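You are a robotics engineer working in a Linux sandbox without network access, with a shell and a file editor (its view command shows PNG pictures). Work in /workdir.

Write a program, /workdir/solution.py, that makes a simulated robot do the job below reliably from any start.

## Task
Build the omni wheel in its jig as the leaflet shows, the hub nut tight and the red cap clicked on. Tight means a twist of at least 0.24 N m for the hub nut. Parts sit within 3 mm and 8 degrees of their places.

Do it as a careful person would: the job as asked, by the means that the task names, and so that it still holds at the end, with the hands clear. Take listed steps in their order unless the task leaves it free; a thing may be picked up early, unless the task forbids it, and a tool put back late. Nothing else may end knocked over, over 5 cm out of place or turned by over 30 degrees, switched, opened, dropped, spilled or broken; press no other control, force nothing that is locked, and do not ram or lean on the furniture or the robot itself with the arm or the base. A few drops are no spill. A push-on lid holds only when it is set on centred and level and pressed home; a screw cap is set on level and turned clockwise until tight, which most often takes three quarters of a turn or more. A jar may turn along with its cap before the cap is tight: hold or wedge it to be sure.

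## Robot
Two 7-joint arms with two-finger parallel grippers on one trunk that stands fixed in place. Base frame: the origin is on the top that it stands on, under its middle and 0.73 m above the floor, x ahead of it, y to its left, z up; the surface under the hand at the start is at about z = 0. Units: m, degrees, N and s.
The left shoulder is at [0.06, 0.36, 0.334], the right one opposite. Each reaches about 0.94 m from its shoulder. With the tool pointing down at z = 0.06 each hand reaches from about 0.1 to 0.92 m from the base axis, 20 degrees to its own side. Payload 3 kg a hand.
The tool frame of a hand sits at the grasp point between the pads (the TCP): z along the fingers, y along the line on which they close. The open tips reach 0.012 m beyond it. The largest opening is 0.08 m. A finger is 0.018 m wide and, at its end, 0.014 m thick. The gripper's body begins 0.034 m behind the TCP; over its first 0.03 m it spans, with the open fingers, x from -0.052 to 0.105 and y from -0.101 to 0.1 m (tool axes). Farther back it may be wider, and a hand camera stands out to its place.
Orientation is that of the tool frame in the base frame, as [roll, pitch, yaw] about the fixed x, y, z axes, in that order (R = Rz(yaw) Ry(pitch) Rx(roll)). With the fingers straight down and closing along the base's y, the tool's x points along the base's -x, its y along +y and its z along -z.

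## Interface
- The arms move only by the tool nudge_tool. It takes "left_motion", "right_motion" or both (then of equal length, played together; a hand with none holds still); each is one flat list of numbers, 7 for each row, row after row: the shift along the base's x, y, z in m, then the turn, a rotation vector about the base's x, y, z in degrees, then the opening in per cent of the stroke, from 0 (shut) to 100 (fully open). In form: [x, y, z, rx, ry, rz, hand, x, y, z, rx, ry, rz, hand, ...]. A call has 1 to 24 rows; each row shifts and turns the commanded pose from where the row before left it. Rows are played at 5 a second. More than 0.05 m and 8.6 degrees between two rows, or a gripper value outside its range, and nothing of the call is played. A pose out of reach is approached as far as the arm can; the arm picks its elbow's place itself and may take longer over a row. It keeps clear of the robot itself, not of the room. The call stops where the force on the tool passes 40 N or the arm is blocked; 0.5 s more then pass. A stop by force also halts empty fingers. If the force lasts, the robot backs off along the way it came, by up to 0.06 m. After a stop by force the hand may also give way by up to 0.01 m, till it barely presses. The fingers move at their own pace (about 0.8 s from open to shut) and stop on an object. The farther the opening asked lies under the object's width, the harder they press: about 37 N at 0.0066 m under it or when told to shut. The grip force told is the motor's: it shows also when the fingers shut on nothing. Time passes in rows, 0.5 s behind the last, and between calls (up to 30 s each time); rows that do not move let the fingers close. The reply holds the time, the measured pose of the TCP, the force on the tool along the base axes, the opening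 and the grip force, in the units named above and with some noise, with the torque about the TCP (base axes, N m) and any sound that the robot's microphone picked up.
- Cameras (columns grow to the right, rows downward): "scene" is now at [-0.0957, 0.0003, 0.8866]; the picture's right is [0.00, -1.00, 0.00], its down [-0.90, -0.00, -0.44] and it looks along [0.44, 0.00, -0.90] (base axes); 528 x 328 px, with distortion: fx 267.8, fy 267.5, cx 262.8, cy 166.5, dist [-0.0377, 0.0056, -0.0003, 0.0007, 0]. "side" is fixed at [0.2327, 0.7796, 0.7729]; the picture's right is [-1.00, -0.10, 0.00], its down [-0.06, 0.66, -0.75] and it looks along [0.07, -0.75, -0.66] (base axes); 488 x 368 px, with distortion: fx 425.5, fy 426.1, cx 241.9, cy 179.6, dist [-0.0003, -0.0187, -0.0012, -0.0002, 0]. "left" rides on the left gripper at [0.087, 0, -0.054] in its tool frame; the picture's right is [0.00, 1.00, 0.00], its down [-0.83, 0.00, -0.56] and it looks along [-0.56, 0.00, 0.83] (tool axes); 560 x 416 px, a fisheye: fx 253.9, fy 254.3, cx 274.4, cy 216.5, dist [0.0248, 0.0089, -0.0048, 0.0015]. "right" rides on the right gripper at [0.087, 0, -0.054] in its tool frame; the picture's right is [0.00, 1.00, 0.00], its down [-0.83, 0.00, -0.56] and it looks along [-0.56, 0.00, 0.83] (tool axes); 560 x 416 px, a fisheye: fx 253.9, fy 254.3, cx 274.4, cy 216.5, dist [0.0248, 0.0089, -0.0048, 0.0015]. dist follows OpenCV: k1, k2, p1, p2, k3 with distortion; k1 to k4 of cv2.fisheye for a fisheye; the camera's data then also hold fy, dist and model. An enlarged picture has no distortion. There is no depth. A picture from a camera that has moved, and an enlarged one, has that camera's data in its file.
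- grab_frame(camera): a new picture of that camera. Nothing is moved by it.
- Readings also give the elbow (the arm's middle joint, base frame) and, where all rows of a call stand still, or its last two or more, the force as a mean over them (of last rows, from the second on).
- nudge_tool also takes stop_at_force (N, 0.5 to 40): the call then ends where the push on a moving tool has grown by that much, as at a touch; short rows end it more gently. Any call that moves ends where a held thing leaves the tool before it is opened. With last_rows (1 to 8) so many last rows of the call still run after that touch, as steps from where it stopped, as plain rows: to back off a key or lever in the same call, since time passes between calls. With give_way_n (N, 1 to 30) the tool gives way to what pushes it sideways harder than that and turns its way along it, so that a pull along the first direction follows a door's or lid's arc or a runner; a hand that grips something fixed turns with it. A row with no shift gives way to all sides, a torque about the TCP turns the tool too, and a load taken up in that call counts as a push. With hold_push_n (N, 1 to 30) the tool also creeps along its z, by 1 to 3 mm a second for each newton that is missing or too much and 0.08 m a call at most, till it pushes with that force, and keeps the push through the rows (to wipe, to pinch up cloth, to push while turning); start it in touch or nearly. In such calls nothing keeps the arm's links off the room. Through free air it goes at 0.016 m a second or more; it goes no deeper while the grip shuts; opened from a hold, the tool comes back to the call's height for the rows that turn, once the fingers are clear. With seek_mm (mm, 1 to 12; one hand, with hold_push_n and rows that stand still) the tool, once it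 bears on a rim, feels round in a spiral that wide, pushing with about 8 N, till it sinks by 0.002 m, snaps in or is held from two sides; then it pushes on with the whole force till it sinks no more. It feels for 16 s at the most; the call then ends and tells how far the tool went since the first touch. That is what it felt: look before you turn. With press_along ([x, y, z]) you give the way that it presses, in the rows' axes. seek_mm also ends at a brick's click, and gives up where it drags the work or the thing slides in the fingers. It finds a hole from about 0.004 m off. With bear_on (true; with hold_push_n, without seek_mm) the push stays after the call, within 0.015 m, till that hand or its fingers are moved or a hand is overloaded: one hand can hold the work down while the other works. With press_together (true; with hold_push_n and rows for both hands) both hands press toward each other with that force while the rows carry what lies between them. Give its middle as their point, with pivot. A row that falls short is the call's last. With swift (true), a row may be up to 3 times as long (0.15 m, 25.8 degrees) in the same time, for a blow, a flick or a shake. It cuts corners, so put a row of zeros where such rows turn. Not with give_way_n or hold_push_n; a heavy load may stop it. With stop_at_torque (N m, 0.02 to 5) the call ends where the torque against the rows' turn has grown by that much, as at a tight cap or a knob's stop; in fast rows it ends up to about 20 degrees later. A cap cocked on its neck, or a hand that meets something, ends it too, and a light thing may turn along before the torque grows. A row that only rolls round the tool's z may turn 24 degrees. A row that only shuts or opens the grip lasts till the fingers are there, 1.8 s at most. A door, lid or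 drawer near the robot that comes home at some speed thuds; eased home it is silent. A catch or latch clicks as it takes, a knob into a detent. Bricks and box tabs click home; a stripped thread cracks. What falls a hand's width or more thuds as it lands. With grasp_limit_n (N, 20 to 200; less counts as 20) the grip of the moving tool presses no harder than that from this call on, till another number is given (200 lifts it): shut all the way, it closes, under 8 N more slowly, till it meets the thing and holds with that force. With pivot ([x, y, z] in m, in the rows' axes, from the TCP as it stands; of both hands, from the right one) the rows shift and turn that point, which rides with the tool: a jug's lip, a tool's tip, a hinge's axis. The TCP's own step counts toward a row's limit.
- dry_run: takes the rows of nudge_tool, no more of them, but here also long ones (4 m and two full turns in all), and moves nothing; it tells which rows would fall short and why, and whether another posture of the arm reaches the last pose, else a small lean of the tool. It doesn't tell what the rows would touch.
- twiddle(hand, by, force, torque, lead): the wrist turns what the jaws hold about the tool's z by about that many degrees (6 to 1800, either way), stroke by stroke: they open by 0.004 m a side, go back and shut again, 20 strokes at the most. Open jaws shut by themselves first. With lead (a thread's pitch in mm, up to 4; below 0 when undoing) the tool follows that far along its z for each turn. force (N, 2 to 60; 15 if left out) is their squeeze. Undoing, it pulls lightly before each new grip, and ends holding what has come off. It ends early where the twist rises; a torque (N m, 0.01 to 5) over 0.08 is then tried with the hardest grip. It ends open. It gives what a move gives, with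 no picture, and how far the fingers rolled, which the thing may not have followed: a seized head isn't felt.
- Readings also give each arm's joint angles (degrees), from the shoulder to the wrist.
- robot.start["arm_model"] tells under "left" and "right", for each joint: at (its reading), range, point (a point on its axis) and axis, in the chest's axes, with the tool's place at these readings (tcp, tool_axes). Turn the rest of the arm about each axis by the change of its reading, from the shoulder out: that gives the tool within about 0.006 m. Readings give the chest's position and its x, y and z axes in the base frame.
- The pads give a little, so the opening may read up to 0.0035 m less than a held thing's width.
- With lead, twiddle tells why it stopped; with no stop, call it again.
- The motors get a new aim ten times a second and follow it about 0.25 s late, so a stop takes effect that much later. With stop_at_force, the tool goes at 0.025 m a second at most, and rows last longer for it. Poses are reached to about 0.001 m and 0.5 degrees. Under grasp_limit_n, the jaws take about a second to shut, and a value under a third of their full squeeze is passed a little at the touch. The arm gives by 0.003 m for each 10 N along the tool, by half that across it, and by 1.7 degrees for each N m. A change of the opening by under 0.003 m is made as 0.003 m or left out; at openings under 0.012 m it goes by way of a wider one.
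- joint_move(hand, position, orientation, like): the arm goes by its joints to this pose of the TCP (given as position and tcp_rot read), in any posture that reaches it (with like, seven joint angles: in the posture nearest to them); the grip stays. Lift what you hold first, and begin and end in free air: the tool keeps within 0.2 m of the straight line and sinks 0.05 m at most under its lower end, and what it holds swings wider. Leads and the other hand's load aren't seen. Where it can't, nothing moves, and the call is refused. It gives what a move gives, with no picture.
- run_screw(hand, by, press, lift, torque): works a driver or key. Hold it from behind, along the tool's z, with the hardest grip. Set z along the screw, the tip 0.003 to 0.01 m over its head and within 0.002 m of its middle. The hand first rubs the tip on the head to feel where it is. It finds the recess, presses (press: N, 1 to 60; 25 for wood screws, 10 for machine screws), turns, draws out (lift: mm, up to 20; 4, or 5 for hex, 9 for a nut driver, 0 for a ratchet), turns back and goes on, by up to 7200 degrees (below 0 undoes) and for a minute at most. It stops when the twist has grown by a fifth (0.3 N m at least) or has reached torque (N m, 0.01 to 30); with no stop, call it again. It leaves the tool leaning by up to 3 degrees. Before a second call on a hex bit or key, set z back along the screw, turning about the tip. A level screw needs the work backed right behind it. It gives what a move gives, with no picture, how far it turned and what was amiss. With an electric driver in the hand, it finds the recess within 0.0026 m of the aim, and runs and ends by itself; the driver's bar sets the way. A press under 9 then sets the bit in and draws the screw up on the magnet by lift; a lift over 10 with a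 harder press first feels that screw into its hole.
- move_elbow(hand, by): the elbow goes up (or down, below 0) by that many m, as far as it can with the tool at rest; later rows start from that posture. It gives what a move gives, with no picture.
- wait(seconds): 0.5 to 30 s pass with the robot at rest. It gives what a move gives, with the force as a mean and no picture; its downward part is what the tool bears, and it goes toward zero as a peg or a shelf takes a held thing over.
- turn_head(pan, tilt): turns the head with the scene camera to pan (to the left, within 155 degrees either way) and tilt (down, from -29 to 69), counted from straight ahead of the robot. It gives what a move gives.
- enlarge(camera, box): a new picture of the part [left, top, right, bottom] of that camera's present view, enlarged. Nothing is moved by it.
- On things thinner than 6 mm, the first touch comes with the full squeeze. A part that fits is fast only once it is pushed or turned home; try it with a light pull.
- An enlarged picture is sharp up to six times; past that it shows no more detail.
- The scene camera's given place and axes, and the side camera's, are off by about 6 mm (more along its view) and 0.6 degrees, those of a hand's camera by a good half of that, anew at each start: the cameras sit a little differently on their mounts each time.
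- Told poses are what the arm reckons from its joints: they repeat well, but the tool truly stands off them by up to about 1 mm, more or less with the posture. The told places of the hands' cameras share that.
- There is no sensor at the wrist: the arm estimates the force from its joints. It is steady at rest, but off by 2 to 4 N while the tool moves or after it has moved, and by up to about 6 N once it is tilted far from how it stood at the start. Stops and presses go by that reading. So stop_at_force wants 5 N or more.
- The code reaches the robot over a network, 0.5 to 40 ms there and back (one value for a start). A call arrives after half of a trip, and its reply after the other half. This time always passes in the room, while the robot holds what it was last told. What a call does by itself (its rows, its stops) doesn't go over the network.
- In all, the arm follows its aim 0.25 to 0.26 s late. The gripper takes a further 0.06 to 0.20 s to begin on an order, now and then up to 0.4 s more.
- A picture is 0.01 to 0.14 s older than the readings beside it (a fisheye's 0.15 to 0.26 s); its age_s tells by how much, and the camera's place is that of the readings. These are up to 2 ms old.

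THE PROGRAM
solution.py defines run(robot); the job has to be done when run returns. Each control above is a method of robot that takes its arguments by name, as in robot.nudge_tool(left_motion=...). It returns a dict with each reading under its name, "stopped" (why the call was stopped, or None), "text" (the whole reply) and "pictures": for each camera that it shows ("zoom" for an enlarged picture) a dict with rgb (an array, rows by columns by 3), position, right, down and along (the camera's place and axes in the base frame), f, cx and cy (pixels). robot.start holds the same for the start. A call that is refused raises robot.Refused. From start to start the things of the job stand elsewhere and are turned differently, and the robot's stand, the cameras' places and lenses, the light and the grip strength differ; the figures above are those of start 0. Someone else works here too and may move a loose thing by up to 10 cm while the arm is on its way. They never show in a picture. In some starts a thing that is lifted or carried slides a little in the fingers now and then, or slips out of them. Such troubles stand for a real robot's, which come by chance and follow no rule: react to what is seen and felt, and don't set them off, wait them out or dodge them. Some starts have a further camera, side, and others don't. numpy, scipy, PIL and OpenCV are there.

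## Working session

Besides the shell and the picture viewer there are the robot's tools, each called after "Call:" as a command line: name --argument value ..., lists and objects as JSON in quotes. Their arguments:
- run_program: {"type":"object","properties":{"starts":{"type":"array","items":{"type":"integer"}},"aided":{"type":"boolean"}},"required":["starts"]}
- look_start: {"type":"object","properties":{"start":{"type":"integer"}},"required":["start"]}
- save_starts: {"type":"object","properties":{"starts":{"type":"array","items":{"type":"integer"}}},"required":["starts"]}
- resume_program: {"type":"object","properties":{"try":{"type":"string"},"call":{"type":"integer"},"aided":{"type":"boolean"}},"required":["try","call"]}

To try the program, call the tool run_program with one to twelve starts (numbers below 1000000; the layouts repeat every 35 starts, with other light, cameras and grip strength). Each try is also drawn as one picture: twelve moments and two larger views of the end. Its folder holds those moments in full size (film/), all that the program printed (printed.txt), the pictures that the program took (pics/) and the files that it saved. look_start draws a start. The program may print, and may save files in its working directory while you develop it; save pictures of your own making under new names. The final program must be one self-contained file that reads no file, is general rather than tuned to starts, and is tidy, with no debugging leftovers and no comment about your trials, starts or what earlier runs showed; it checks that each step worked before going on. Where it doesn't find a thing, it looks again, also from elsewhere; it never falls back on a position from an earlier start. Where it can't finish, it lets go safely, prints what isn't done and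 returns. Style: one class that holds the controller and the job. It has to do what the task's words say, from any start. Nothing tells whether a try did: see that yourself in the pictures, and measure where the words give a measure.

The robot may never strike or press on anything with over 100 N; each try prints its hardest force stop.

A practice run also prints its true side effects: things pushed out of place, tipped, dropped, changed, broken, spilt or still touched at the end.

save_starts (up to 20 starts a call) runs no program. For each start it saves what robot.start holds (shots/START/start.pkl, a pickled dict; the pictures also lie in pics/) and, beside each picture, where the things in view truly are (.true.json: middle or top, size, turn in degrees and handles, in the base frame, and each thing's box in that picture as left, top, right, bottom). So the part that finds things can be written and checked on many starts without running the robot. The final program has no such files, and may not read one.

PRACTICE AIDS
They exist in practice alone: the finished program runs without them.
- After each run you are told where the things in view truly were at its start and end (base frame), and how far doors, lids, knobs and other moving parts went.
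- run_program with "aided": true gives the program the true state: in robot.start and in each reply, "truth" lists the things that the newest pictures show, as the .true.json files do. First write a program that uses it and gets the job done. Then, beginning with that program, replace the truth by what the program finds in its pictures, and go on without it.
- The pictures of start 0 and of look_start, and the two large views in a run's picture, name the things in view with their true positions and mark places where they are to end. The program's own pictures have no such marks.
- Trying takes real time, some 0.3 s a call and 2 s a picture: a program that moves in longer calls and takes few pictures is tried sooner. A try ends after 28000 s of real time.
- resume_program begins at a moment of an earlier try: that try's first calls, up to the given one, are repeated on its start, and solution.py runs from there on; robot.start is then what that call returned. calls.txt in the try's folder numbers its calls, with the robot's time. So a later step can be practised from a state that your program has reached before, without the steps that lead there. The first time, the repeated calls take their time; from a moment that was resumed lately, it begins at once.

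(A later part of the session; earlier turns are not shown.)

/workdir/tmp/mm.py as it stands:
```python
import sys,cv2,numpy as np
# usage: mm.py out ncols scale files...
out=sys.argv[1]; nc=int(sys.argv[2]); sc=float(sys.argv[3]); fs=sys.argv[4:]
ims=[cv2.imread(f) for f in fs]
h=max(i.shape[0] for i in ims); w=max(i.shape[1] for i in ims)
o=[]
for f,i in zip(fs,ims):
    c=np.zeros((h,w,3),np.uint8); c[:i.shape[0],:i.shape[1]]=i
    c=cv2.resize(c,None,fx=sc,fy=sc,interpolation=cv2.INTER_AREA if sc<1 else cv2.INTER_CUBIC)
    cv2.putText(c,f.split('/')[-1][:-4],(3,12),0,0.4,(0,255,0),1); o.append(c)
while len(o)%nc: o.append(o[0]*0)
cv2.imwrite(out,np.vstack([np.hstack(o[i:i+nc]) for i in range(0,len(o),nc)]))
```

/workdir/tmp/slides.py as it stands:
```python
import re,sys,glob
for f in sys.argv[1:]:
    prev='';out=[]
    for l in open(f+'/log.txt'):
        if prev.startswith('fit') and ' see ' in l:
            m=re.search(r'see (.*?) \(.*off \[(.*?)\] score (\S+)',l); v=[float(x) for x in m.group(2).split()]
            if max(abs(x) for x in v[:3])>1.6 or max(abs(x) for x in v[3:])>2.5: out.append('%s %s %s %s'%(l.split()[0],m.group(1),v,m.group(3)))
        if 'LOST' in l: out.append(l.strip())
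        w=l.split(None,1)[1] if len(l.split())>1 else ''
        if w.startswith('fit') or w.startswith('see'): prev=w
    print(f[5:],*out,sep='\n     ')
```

```bash
cd /workdir && grep twists runs/023*/log.txt | cut -c1-220; grep -n "shift rack" runs/023*/log.txt; python3 tmp/slides.py runs/023* | head -40; ls runs/023_start87 | head -80
```

```text
runs/023_start24/log.txt: 833.1       twists -0.02 [-4 10 -3 14 12 20 25 19 28 26 41 48]
runs/023_start34/log.txt: 778.2       twists 0.05 [-6 21 22 25 30 22 19 28 43 46]
runs/023_start75/log.txt: 786.8       twists 0.05 [-5 -8 16 20 2 -15 1 12 17 23 24 16 17 39 30 28 38 20 23 7 26 5 8 18 14 5 -12 7 7 -6 6 28 35 36 30 27 13 8 7 13 10 12 5 5 1]
runs/023_start77/log.txt: 766.1       twists -0.21 [7 27 33 35 18 33 37 29 41 42 61]
runs/023_start79/log.txt: 759.3       twists -0.12 [11 33 37 33 31 26 29 31 31 35 33 47]
runs/023_start80/log.txt: 761.8       twists 0.06 [8 19 28 31 22 33 29 27 19 17 12 11 5 -2 11 27 20 33 30 41 47]
runs/023_start83/log.txt: 770.4       twists 0.13 [8 12 7 12 14 20 33 31 25 19 45 26 32 27 25 27 16 9 17 16 16 4 3 7 -7 -11 11 21 19 24 25 16 33 43 33 26 40 42 34 2 -3 8 38 36 38]
runs/023_start86/log.txt: 835.2       twists -0.14 [0 11 13 21 33 32 39 33 31 26 22 9 2 26 35 43 49]
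runs/023_start87/log.txt: 822.7       twists 0.03 [-3 7 8 9 16 15 9 6 16 27 21 19 22 32 33 31 30 45 51]
runs/023_start93/log.txt: 732.3       twists -0.04 [10 13 20 12 4 27 29 27 34 46]
runs/023_start95/log.txt: 835.3       twists 0.07 [21 21 19 22 24 23 14 21 17 22 22 36 40 37 40 44 48]
runs/023_start97/log.txt: 805.6       twists -0.01 [-8 2 8 21 17 4 14 18 19 30 34 43 39 39 25 28 18 21 16 10 9 0 6 25 44 39 58]
runs/023_start34/log.txt:160: 462.3 shift rack (34.6 20.0 0.0 | 0.0 0.0 0.0) 0.62
023_start24
     409.0 roller 1 [-0.7, 0.3, -2.8, 0.0, -0.0, 0.4] 0.88
023_start34
     389.4 roller 2 [0.2, 0.0, -1.9, -0.1, 0.0, 0.5] 0.84
023_start75
023_start77
023_start79
023_start80
023_start83
023_start86
023_start87
     183.4 hub [-1.8, 0.2, 2.1, -0.1, -0.2, 0.0] 0.81
     369.9 roller 8 [0.2, 0.2, -2.5, -0.0, -0.0, 0.8] 0.90
     627.9 nut [-0.8, -0.0, -4.6, 0.0, -0.1, 0.0] 0.87
023_start93
     123.3 blue carrier [-0.2, 0.1, -3.5, 0.1, -0.1, 0.0] 0.87
     229.9 roller 3 [-0.2, 0.1, -2.7, 0.3, 0.0, -0.0] 0.90
     496.4 yellow cover [-1.0, -0.1, -2.3, 0.0, 0.8, 1.6] 0.73
023_start95
     200.3 blue carrier [-0.1, -0.1, -4.5, -0.0, 0.4, -0.3] 0.86
023_start97
     100.4 LOST hub (137.4 -83.0 126.1 | 179.7 0.2 27.8)
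     470.2 roller 5 [-0.6, -0.0, -1.8, -0.4, -0.0, 0.1] 0.91
calls.txt
film
film.png
log.txt
m001.pkl
m002.pkl
m003.pkl
m004.pkl
m005.pkl
m006.pkl
m007.pkl
m008.pkl
m009.pkl
m010.pkl
m011.pkl
m012.pkl
m013.pkl
m014.pkl
m015.pkl
m016.pkl
m017.pkl
m018.pkl
m019.pkl
m020.pkl
m021.pkl
m022.pkl
m023.pkl
m024.pkl
m025.pkl
m026.pkl
m027.pkl
m028.pkl
m029.pkl
m030.pkl
m031.pkl
m032.pkl
m033.pkl
m034.pkl
m035.pkl
m036.pkl
m037.pkl
m038.pkl
m039.pkl
m040.pkl
m041.pkl
m042.pkl
m043.pkl
m044.pkl
m045.pkl
m046.pkl
m047.pkl
m048.pkl
m049.pkl
m050.pkl
m051.pkl
m052.pkl
m053.pkl
m054.pkl
m055.pkl
m056.pkl
m057.pkl
m058.pkl
m059.pkl
m060.pkl
m061.pkl
m062.pkl
m063.pkl
m064.pkl
m065.pkl
m066.pkl
m067.pkl
m068.pkl
m069.pkl
m070.pkl
m071.pkl
m072.pkl
m073.pkl
m074.pkl
m075.pkl
m076.pkl
```

```bash
cd /workdir && ls runs/023_start87/v0[01]*.jpg; python3 tmp/mm.py tmp/m.jpg 3 1.0 runs/023_start87/v01[3-9]*.jpg
```

```text
runs/023_start87/v001_32_jig.jpg
runs/023_start87/v002_36_jig.jpg
runs/023_start87/v003_42_jig.jpg
runs/023_start87/v004_47_jig.jpg
runs/023_start87/v005_60_jig.jpg
runs/023_start87/v006_65_jig.jpg
runs/023_start87/v007_71_jig.jpg
runs/023_start87/v008_75_jig.jpg
runs/023_start87/v009_89_hub.jpg
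runs/023_start87/v010_100_hub.jpg
runs/023_start87/v011_105_hub.jpg
runs/023_start87/v012_114_hub.jpg
runs/023_start87/v013_114_jig.jpg
runs/023_start87/v014_121_hub.jpg
runs/023_start87/v015_125_hub.jpg
runs/023_start87/v016_139_hub.jpg
runs/023_start87/v017_152_hub.jpg
runs/023_start87/v018_166_hub.jpg
runs/023_start87/v019_171_hub.jpg
```

View /workdir/tmp/m.jpg

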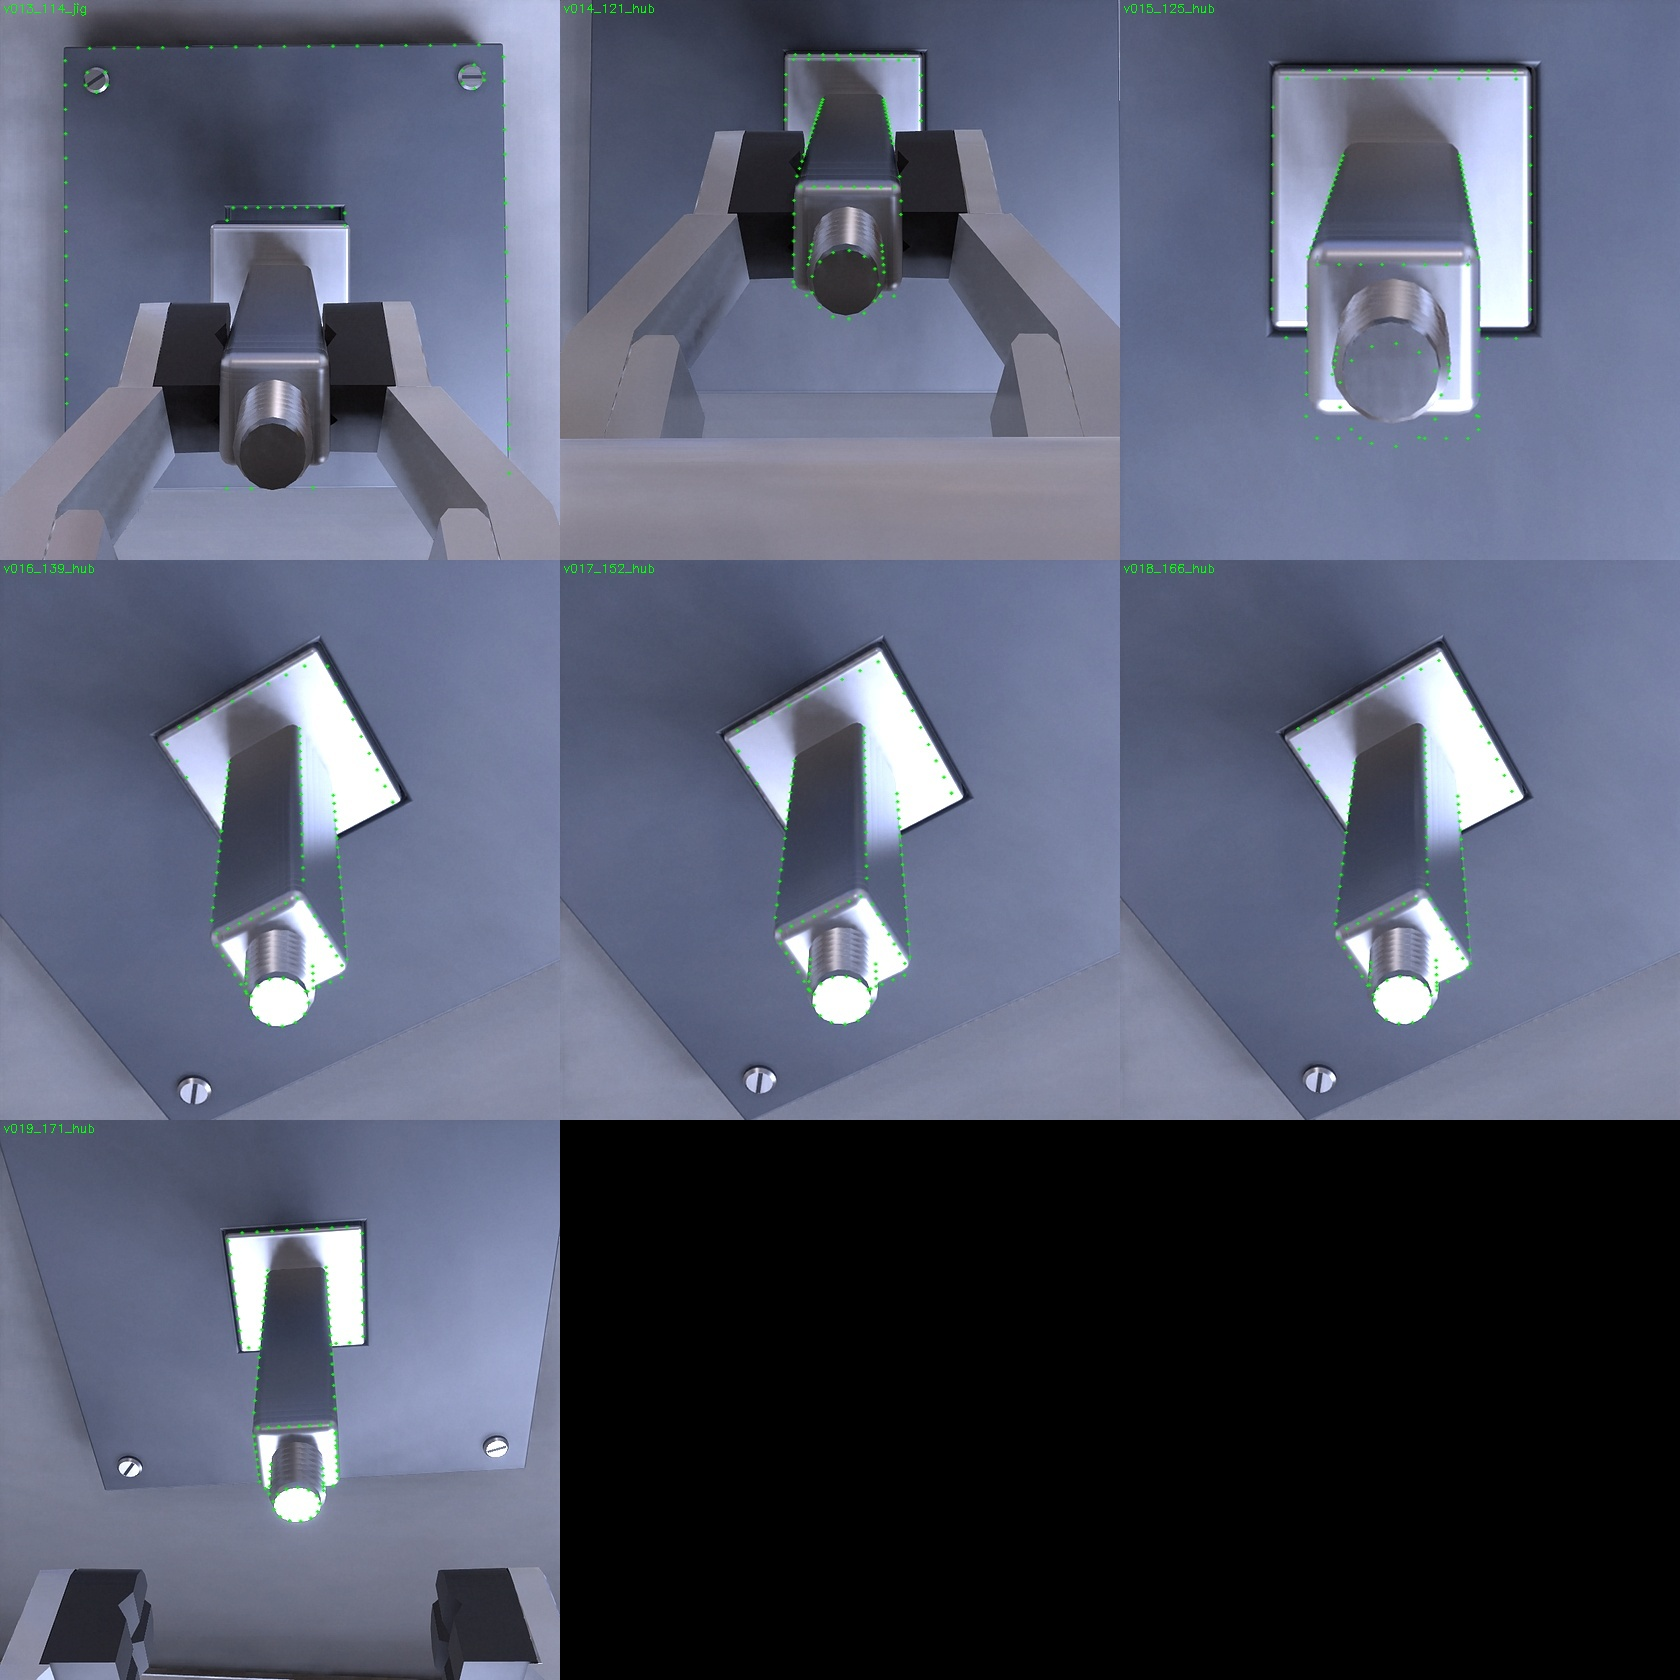

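```bash
cd /workdir && cat tmp/ml.py; cat tmp/sub.py; cat tmp/sum.sh; cat build.py; ls runs | tr '\n' ' '; du -sh runs; df -h /workdir | tail -1
```

```text
import pickle,glob,sys,time
for f in sorted(glob.glob('/workdir/src/[a-e]_*.py')): exec(open(f).read())
cv2.setNumThreads(0); TH=make_things()
def ms(*runs):
    out=[]
    for r in runs:
        for f in sorted(glob.glob(f'/workdir/runs/{r}/m*.pkl')):
            m=Record(**pickle.load(open(f,'rb'))); m.file=f[14:]; out.append(m)
    return out
def others(m):
    o=[(TH[n].shape,p) for n,p in m.poses.items() if n!=m.name and apart(p,m.tool)<.13]
    if m.load and m.load[0]!=m.name: o.append((TH[m.load[0]].shape,m.tool@m.load[1]))
    return o+[(fingers_shape(m.gap),m.tool)]
def pic(m): return make_picture(m.lens,m.camera)
def fmt(w): return "(%.1f %.1f %.1f | %.1f %.1f %.1f)" % (*(w[:3, 3] / MM), *Rotation.from_matrix(w[:3, :3]).as_euler("xyz", degrees=True))
def draw(m,shape,place,sc=1.5,crop=True):
    p=pic(m); im=np.clip(m.lens['rgb'][:,:,::-1]*(110/max(np.median(m.lens['rgb']),60)),0,255).astype(np.uint8); im=cv2.resize(im,None,fx=sc,fy=sc,interpolation=cv2.INTER_CUBIC)
    for q in edges_in(p,shape,place,others(m))[0]: cv2.circle(im,tuple(np.rint(((q+.5)*sc-.5)*8).astype(int).tolist()),7,(0,255,0),-1,cv2.LINE_AA,3)
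    return im
def sheet(ims,nc,out='/workdir/tmp/a.png'):
    h=max(i.shape[0] for i in ims); w=max(i.shape[1] for i in ims); o=[]
    for i in ims: c=np.zeros((h,w,3),np.uint8); c[:i.shape[0],:i.shape[1]]=i; o.append(c)
    while len(o)%nc: o.append(o[0]*0)
    cv2.imwrite(out,np.vstack([np.hstack(o[i:i+nc]) for i in range(0,len(o),nc)]))
def dims(M,fn,x,free,z,n=3,sig=spread(3,3,.15,.1,.1,3),w0=2.5):
    P=[pic(m) for m in M]; O=[others(m) for m in M]; T=[pose(*m.pose[:2,3],z(m),yaw_of(m.pose)) for m in M]; T0=list(T)
    def alledges(s,eye): return np.vstack([s.edges]+[moved(contour(h,r,carry(inverse(t),eye)/MM),t) for h,r,t in s.rounds])
    for it in range(n):
        s=fn(x); S=[fn({**x,k:x[k]+.002}) for k in free]; k=len(free); N=k+6*len(M); H=np.zeros((N,N)); g=np.zeros(N); sc=[]
        for i,(p,o,t) in enumerate(zip(P,O,T)):
            eye=carry(inverse(t),p.camera[:3,3]); E=alledges(s,eye); px,nn,J,_=edges_in(p,s,t,o)
            allpx=project(p,carry(t,E[:,:3]*MM)); idx=np.linalg.norm(px[:,None]-allpx,axis=2).argmin(1)
            D=np.stack([((project(p,carry(t,alledges(q,eye)[idx,:3]*MM))-px)*nn).sum(1)/.002 for q in S],1)
            of,st=colour_steps(p,px,nn,9); w=st*np.exp(-.5*(of/(w0 if it<n-2 else 1.3))**2); b=w.argmax(1); r=np.arange(len(px)); w=w[r,b]; sc.append(w.mean())
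            A=np.zeros((len(px),N)); A[:,:k]=D; A[:,k+6*i:k+6*i+6]=J; H+=A.T*w@A/4; g+=A.T*w@of[r,b]/4
            sl=slice(k+6*i,k+6*i+6); H[sl,sl]+=np.diag(1/sig**2); g[sl]+=twist_between(t,T0[i])/sig**2
        H[:k,:k]+=np.eye(k)*.5; d=np.linalg.solve(H,g); x={**x,**{a:x[a]+e for a,e in zip(free,d)}}
        T=[twisted(t,d[k+6*i:k+6*i+6]) for i,t in enumerate(T)]
    print({a:round(float(x[a]),2) for a in free},np.round(sc,2),np.round([t[2,3]/MM for t in T],1)); return x,T
def sub(f,*pairs):
    f='/workdir/src/'+f
    s=open(f).read()
    for a,b in zip(pairs[::2],pairs[1::2]):
        assert a in s,(f,a); s=s.replace(a,b)
    open(f,'w').write(s)
def cut(f,a,b,new):
    f='/workdir/src/'+f
    s=open(f).read(); i=s.index(a); j=s.index(b,i+1) if b else len(s)
    open(f,'w').write(s[:i]+new+s[j:])
for d in "$@"; do echo "== $d"; grep -h "NOT SEATED\|LOST\|peck [2-9]\|FAILED\|NO WAY\|refused\|dry run\|off aim\|SOUND\|set down\|touch at\|press\|score 0\.[0-3]\|other posture\|stopped: [^s]\|stopped: stopped.*: [^t]" $d/log.txt | cut -c1-170; done
import sys,glob,re
src='\n\n'.join(open(f).read().rstrip('\n')+'\n' for f in sorted(glob.glob('/workdir/src/[a-z]_*.py')))
if 'final' in sys.argv:
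    src='\n'.join(l for l in src.split('\n') if not l.endswith('#DBG'))
    src=re.sub(r'\n{3,}(?= )','\n\n',src); src=re.sub(r'\n{4,}','\n\n\n',src)
open('/workdir/solution.py','w').write(src); compile(src,'solution.py','exec'); print(len(src.split('\n')),'lines')
003_start0 004_start0 005_start0 006_start0 007_start0 008_start0 009_start0 009_start12 009_start2 010_start39 010_start43 010_start44 010_start46 010_start49 010_start51 010_start57 010_start60 010_start66 011_start0 012_start0 013_start0 014_start0 015_start0 015_start3 016_start26 017_start26 018_start12 018_start24 018_start34 018_start6 019_start1 019_start11 019_start15 019_start19 019_start22 019_start24 019_start3 019_start30 019_start34 019_start4 019_start6 019_start8 020_start0 020_start10 020_start2 020_start5 020_start7 020_start9 021_start24 021_start3 021_start30 021_start34 021_start4 021_start83 021_start84 021_start86 021_start87 021_start88 021_start90 021_start91 022_start91 023_start24 023_start34 023_start75 023_start77 023_start79 023_start80 023_start83 023_start86 023_start87 023_start93 023_start95 023_start97 7.4G	runs
/dev/vda        252G  9.1G   73G  12% /
```

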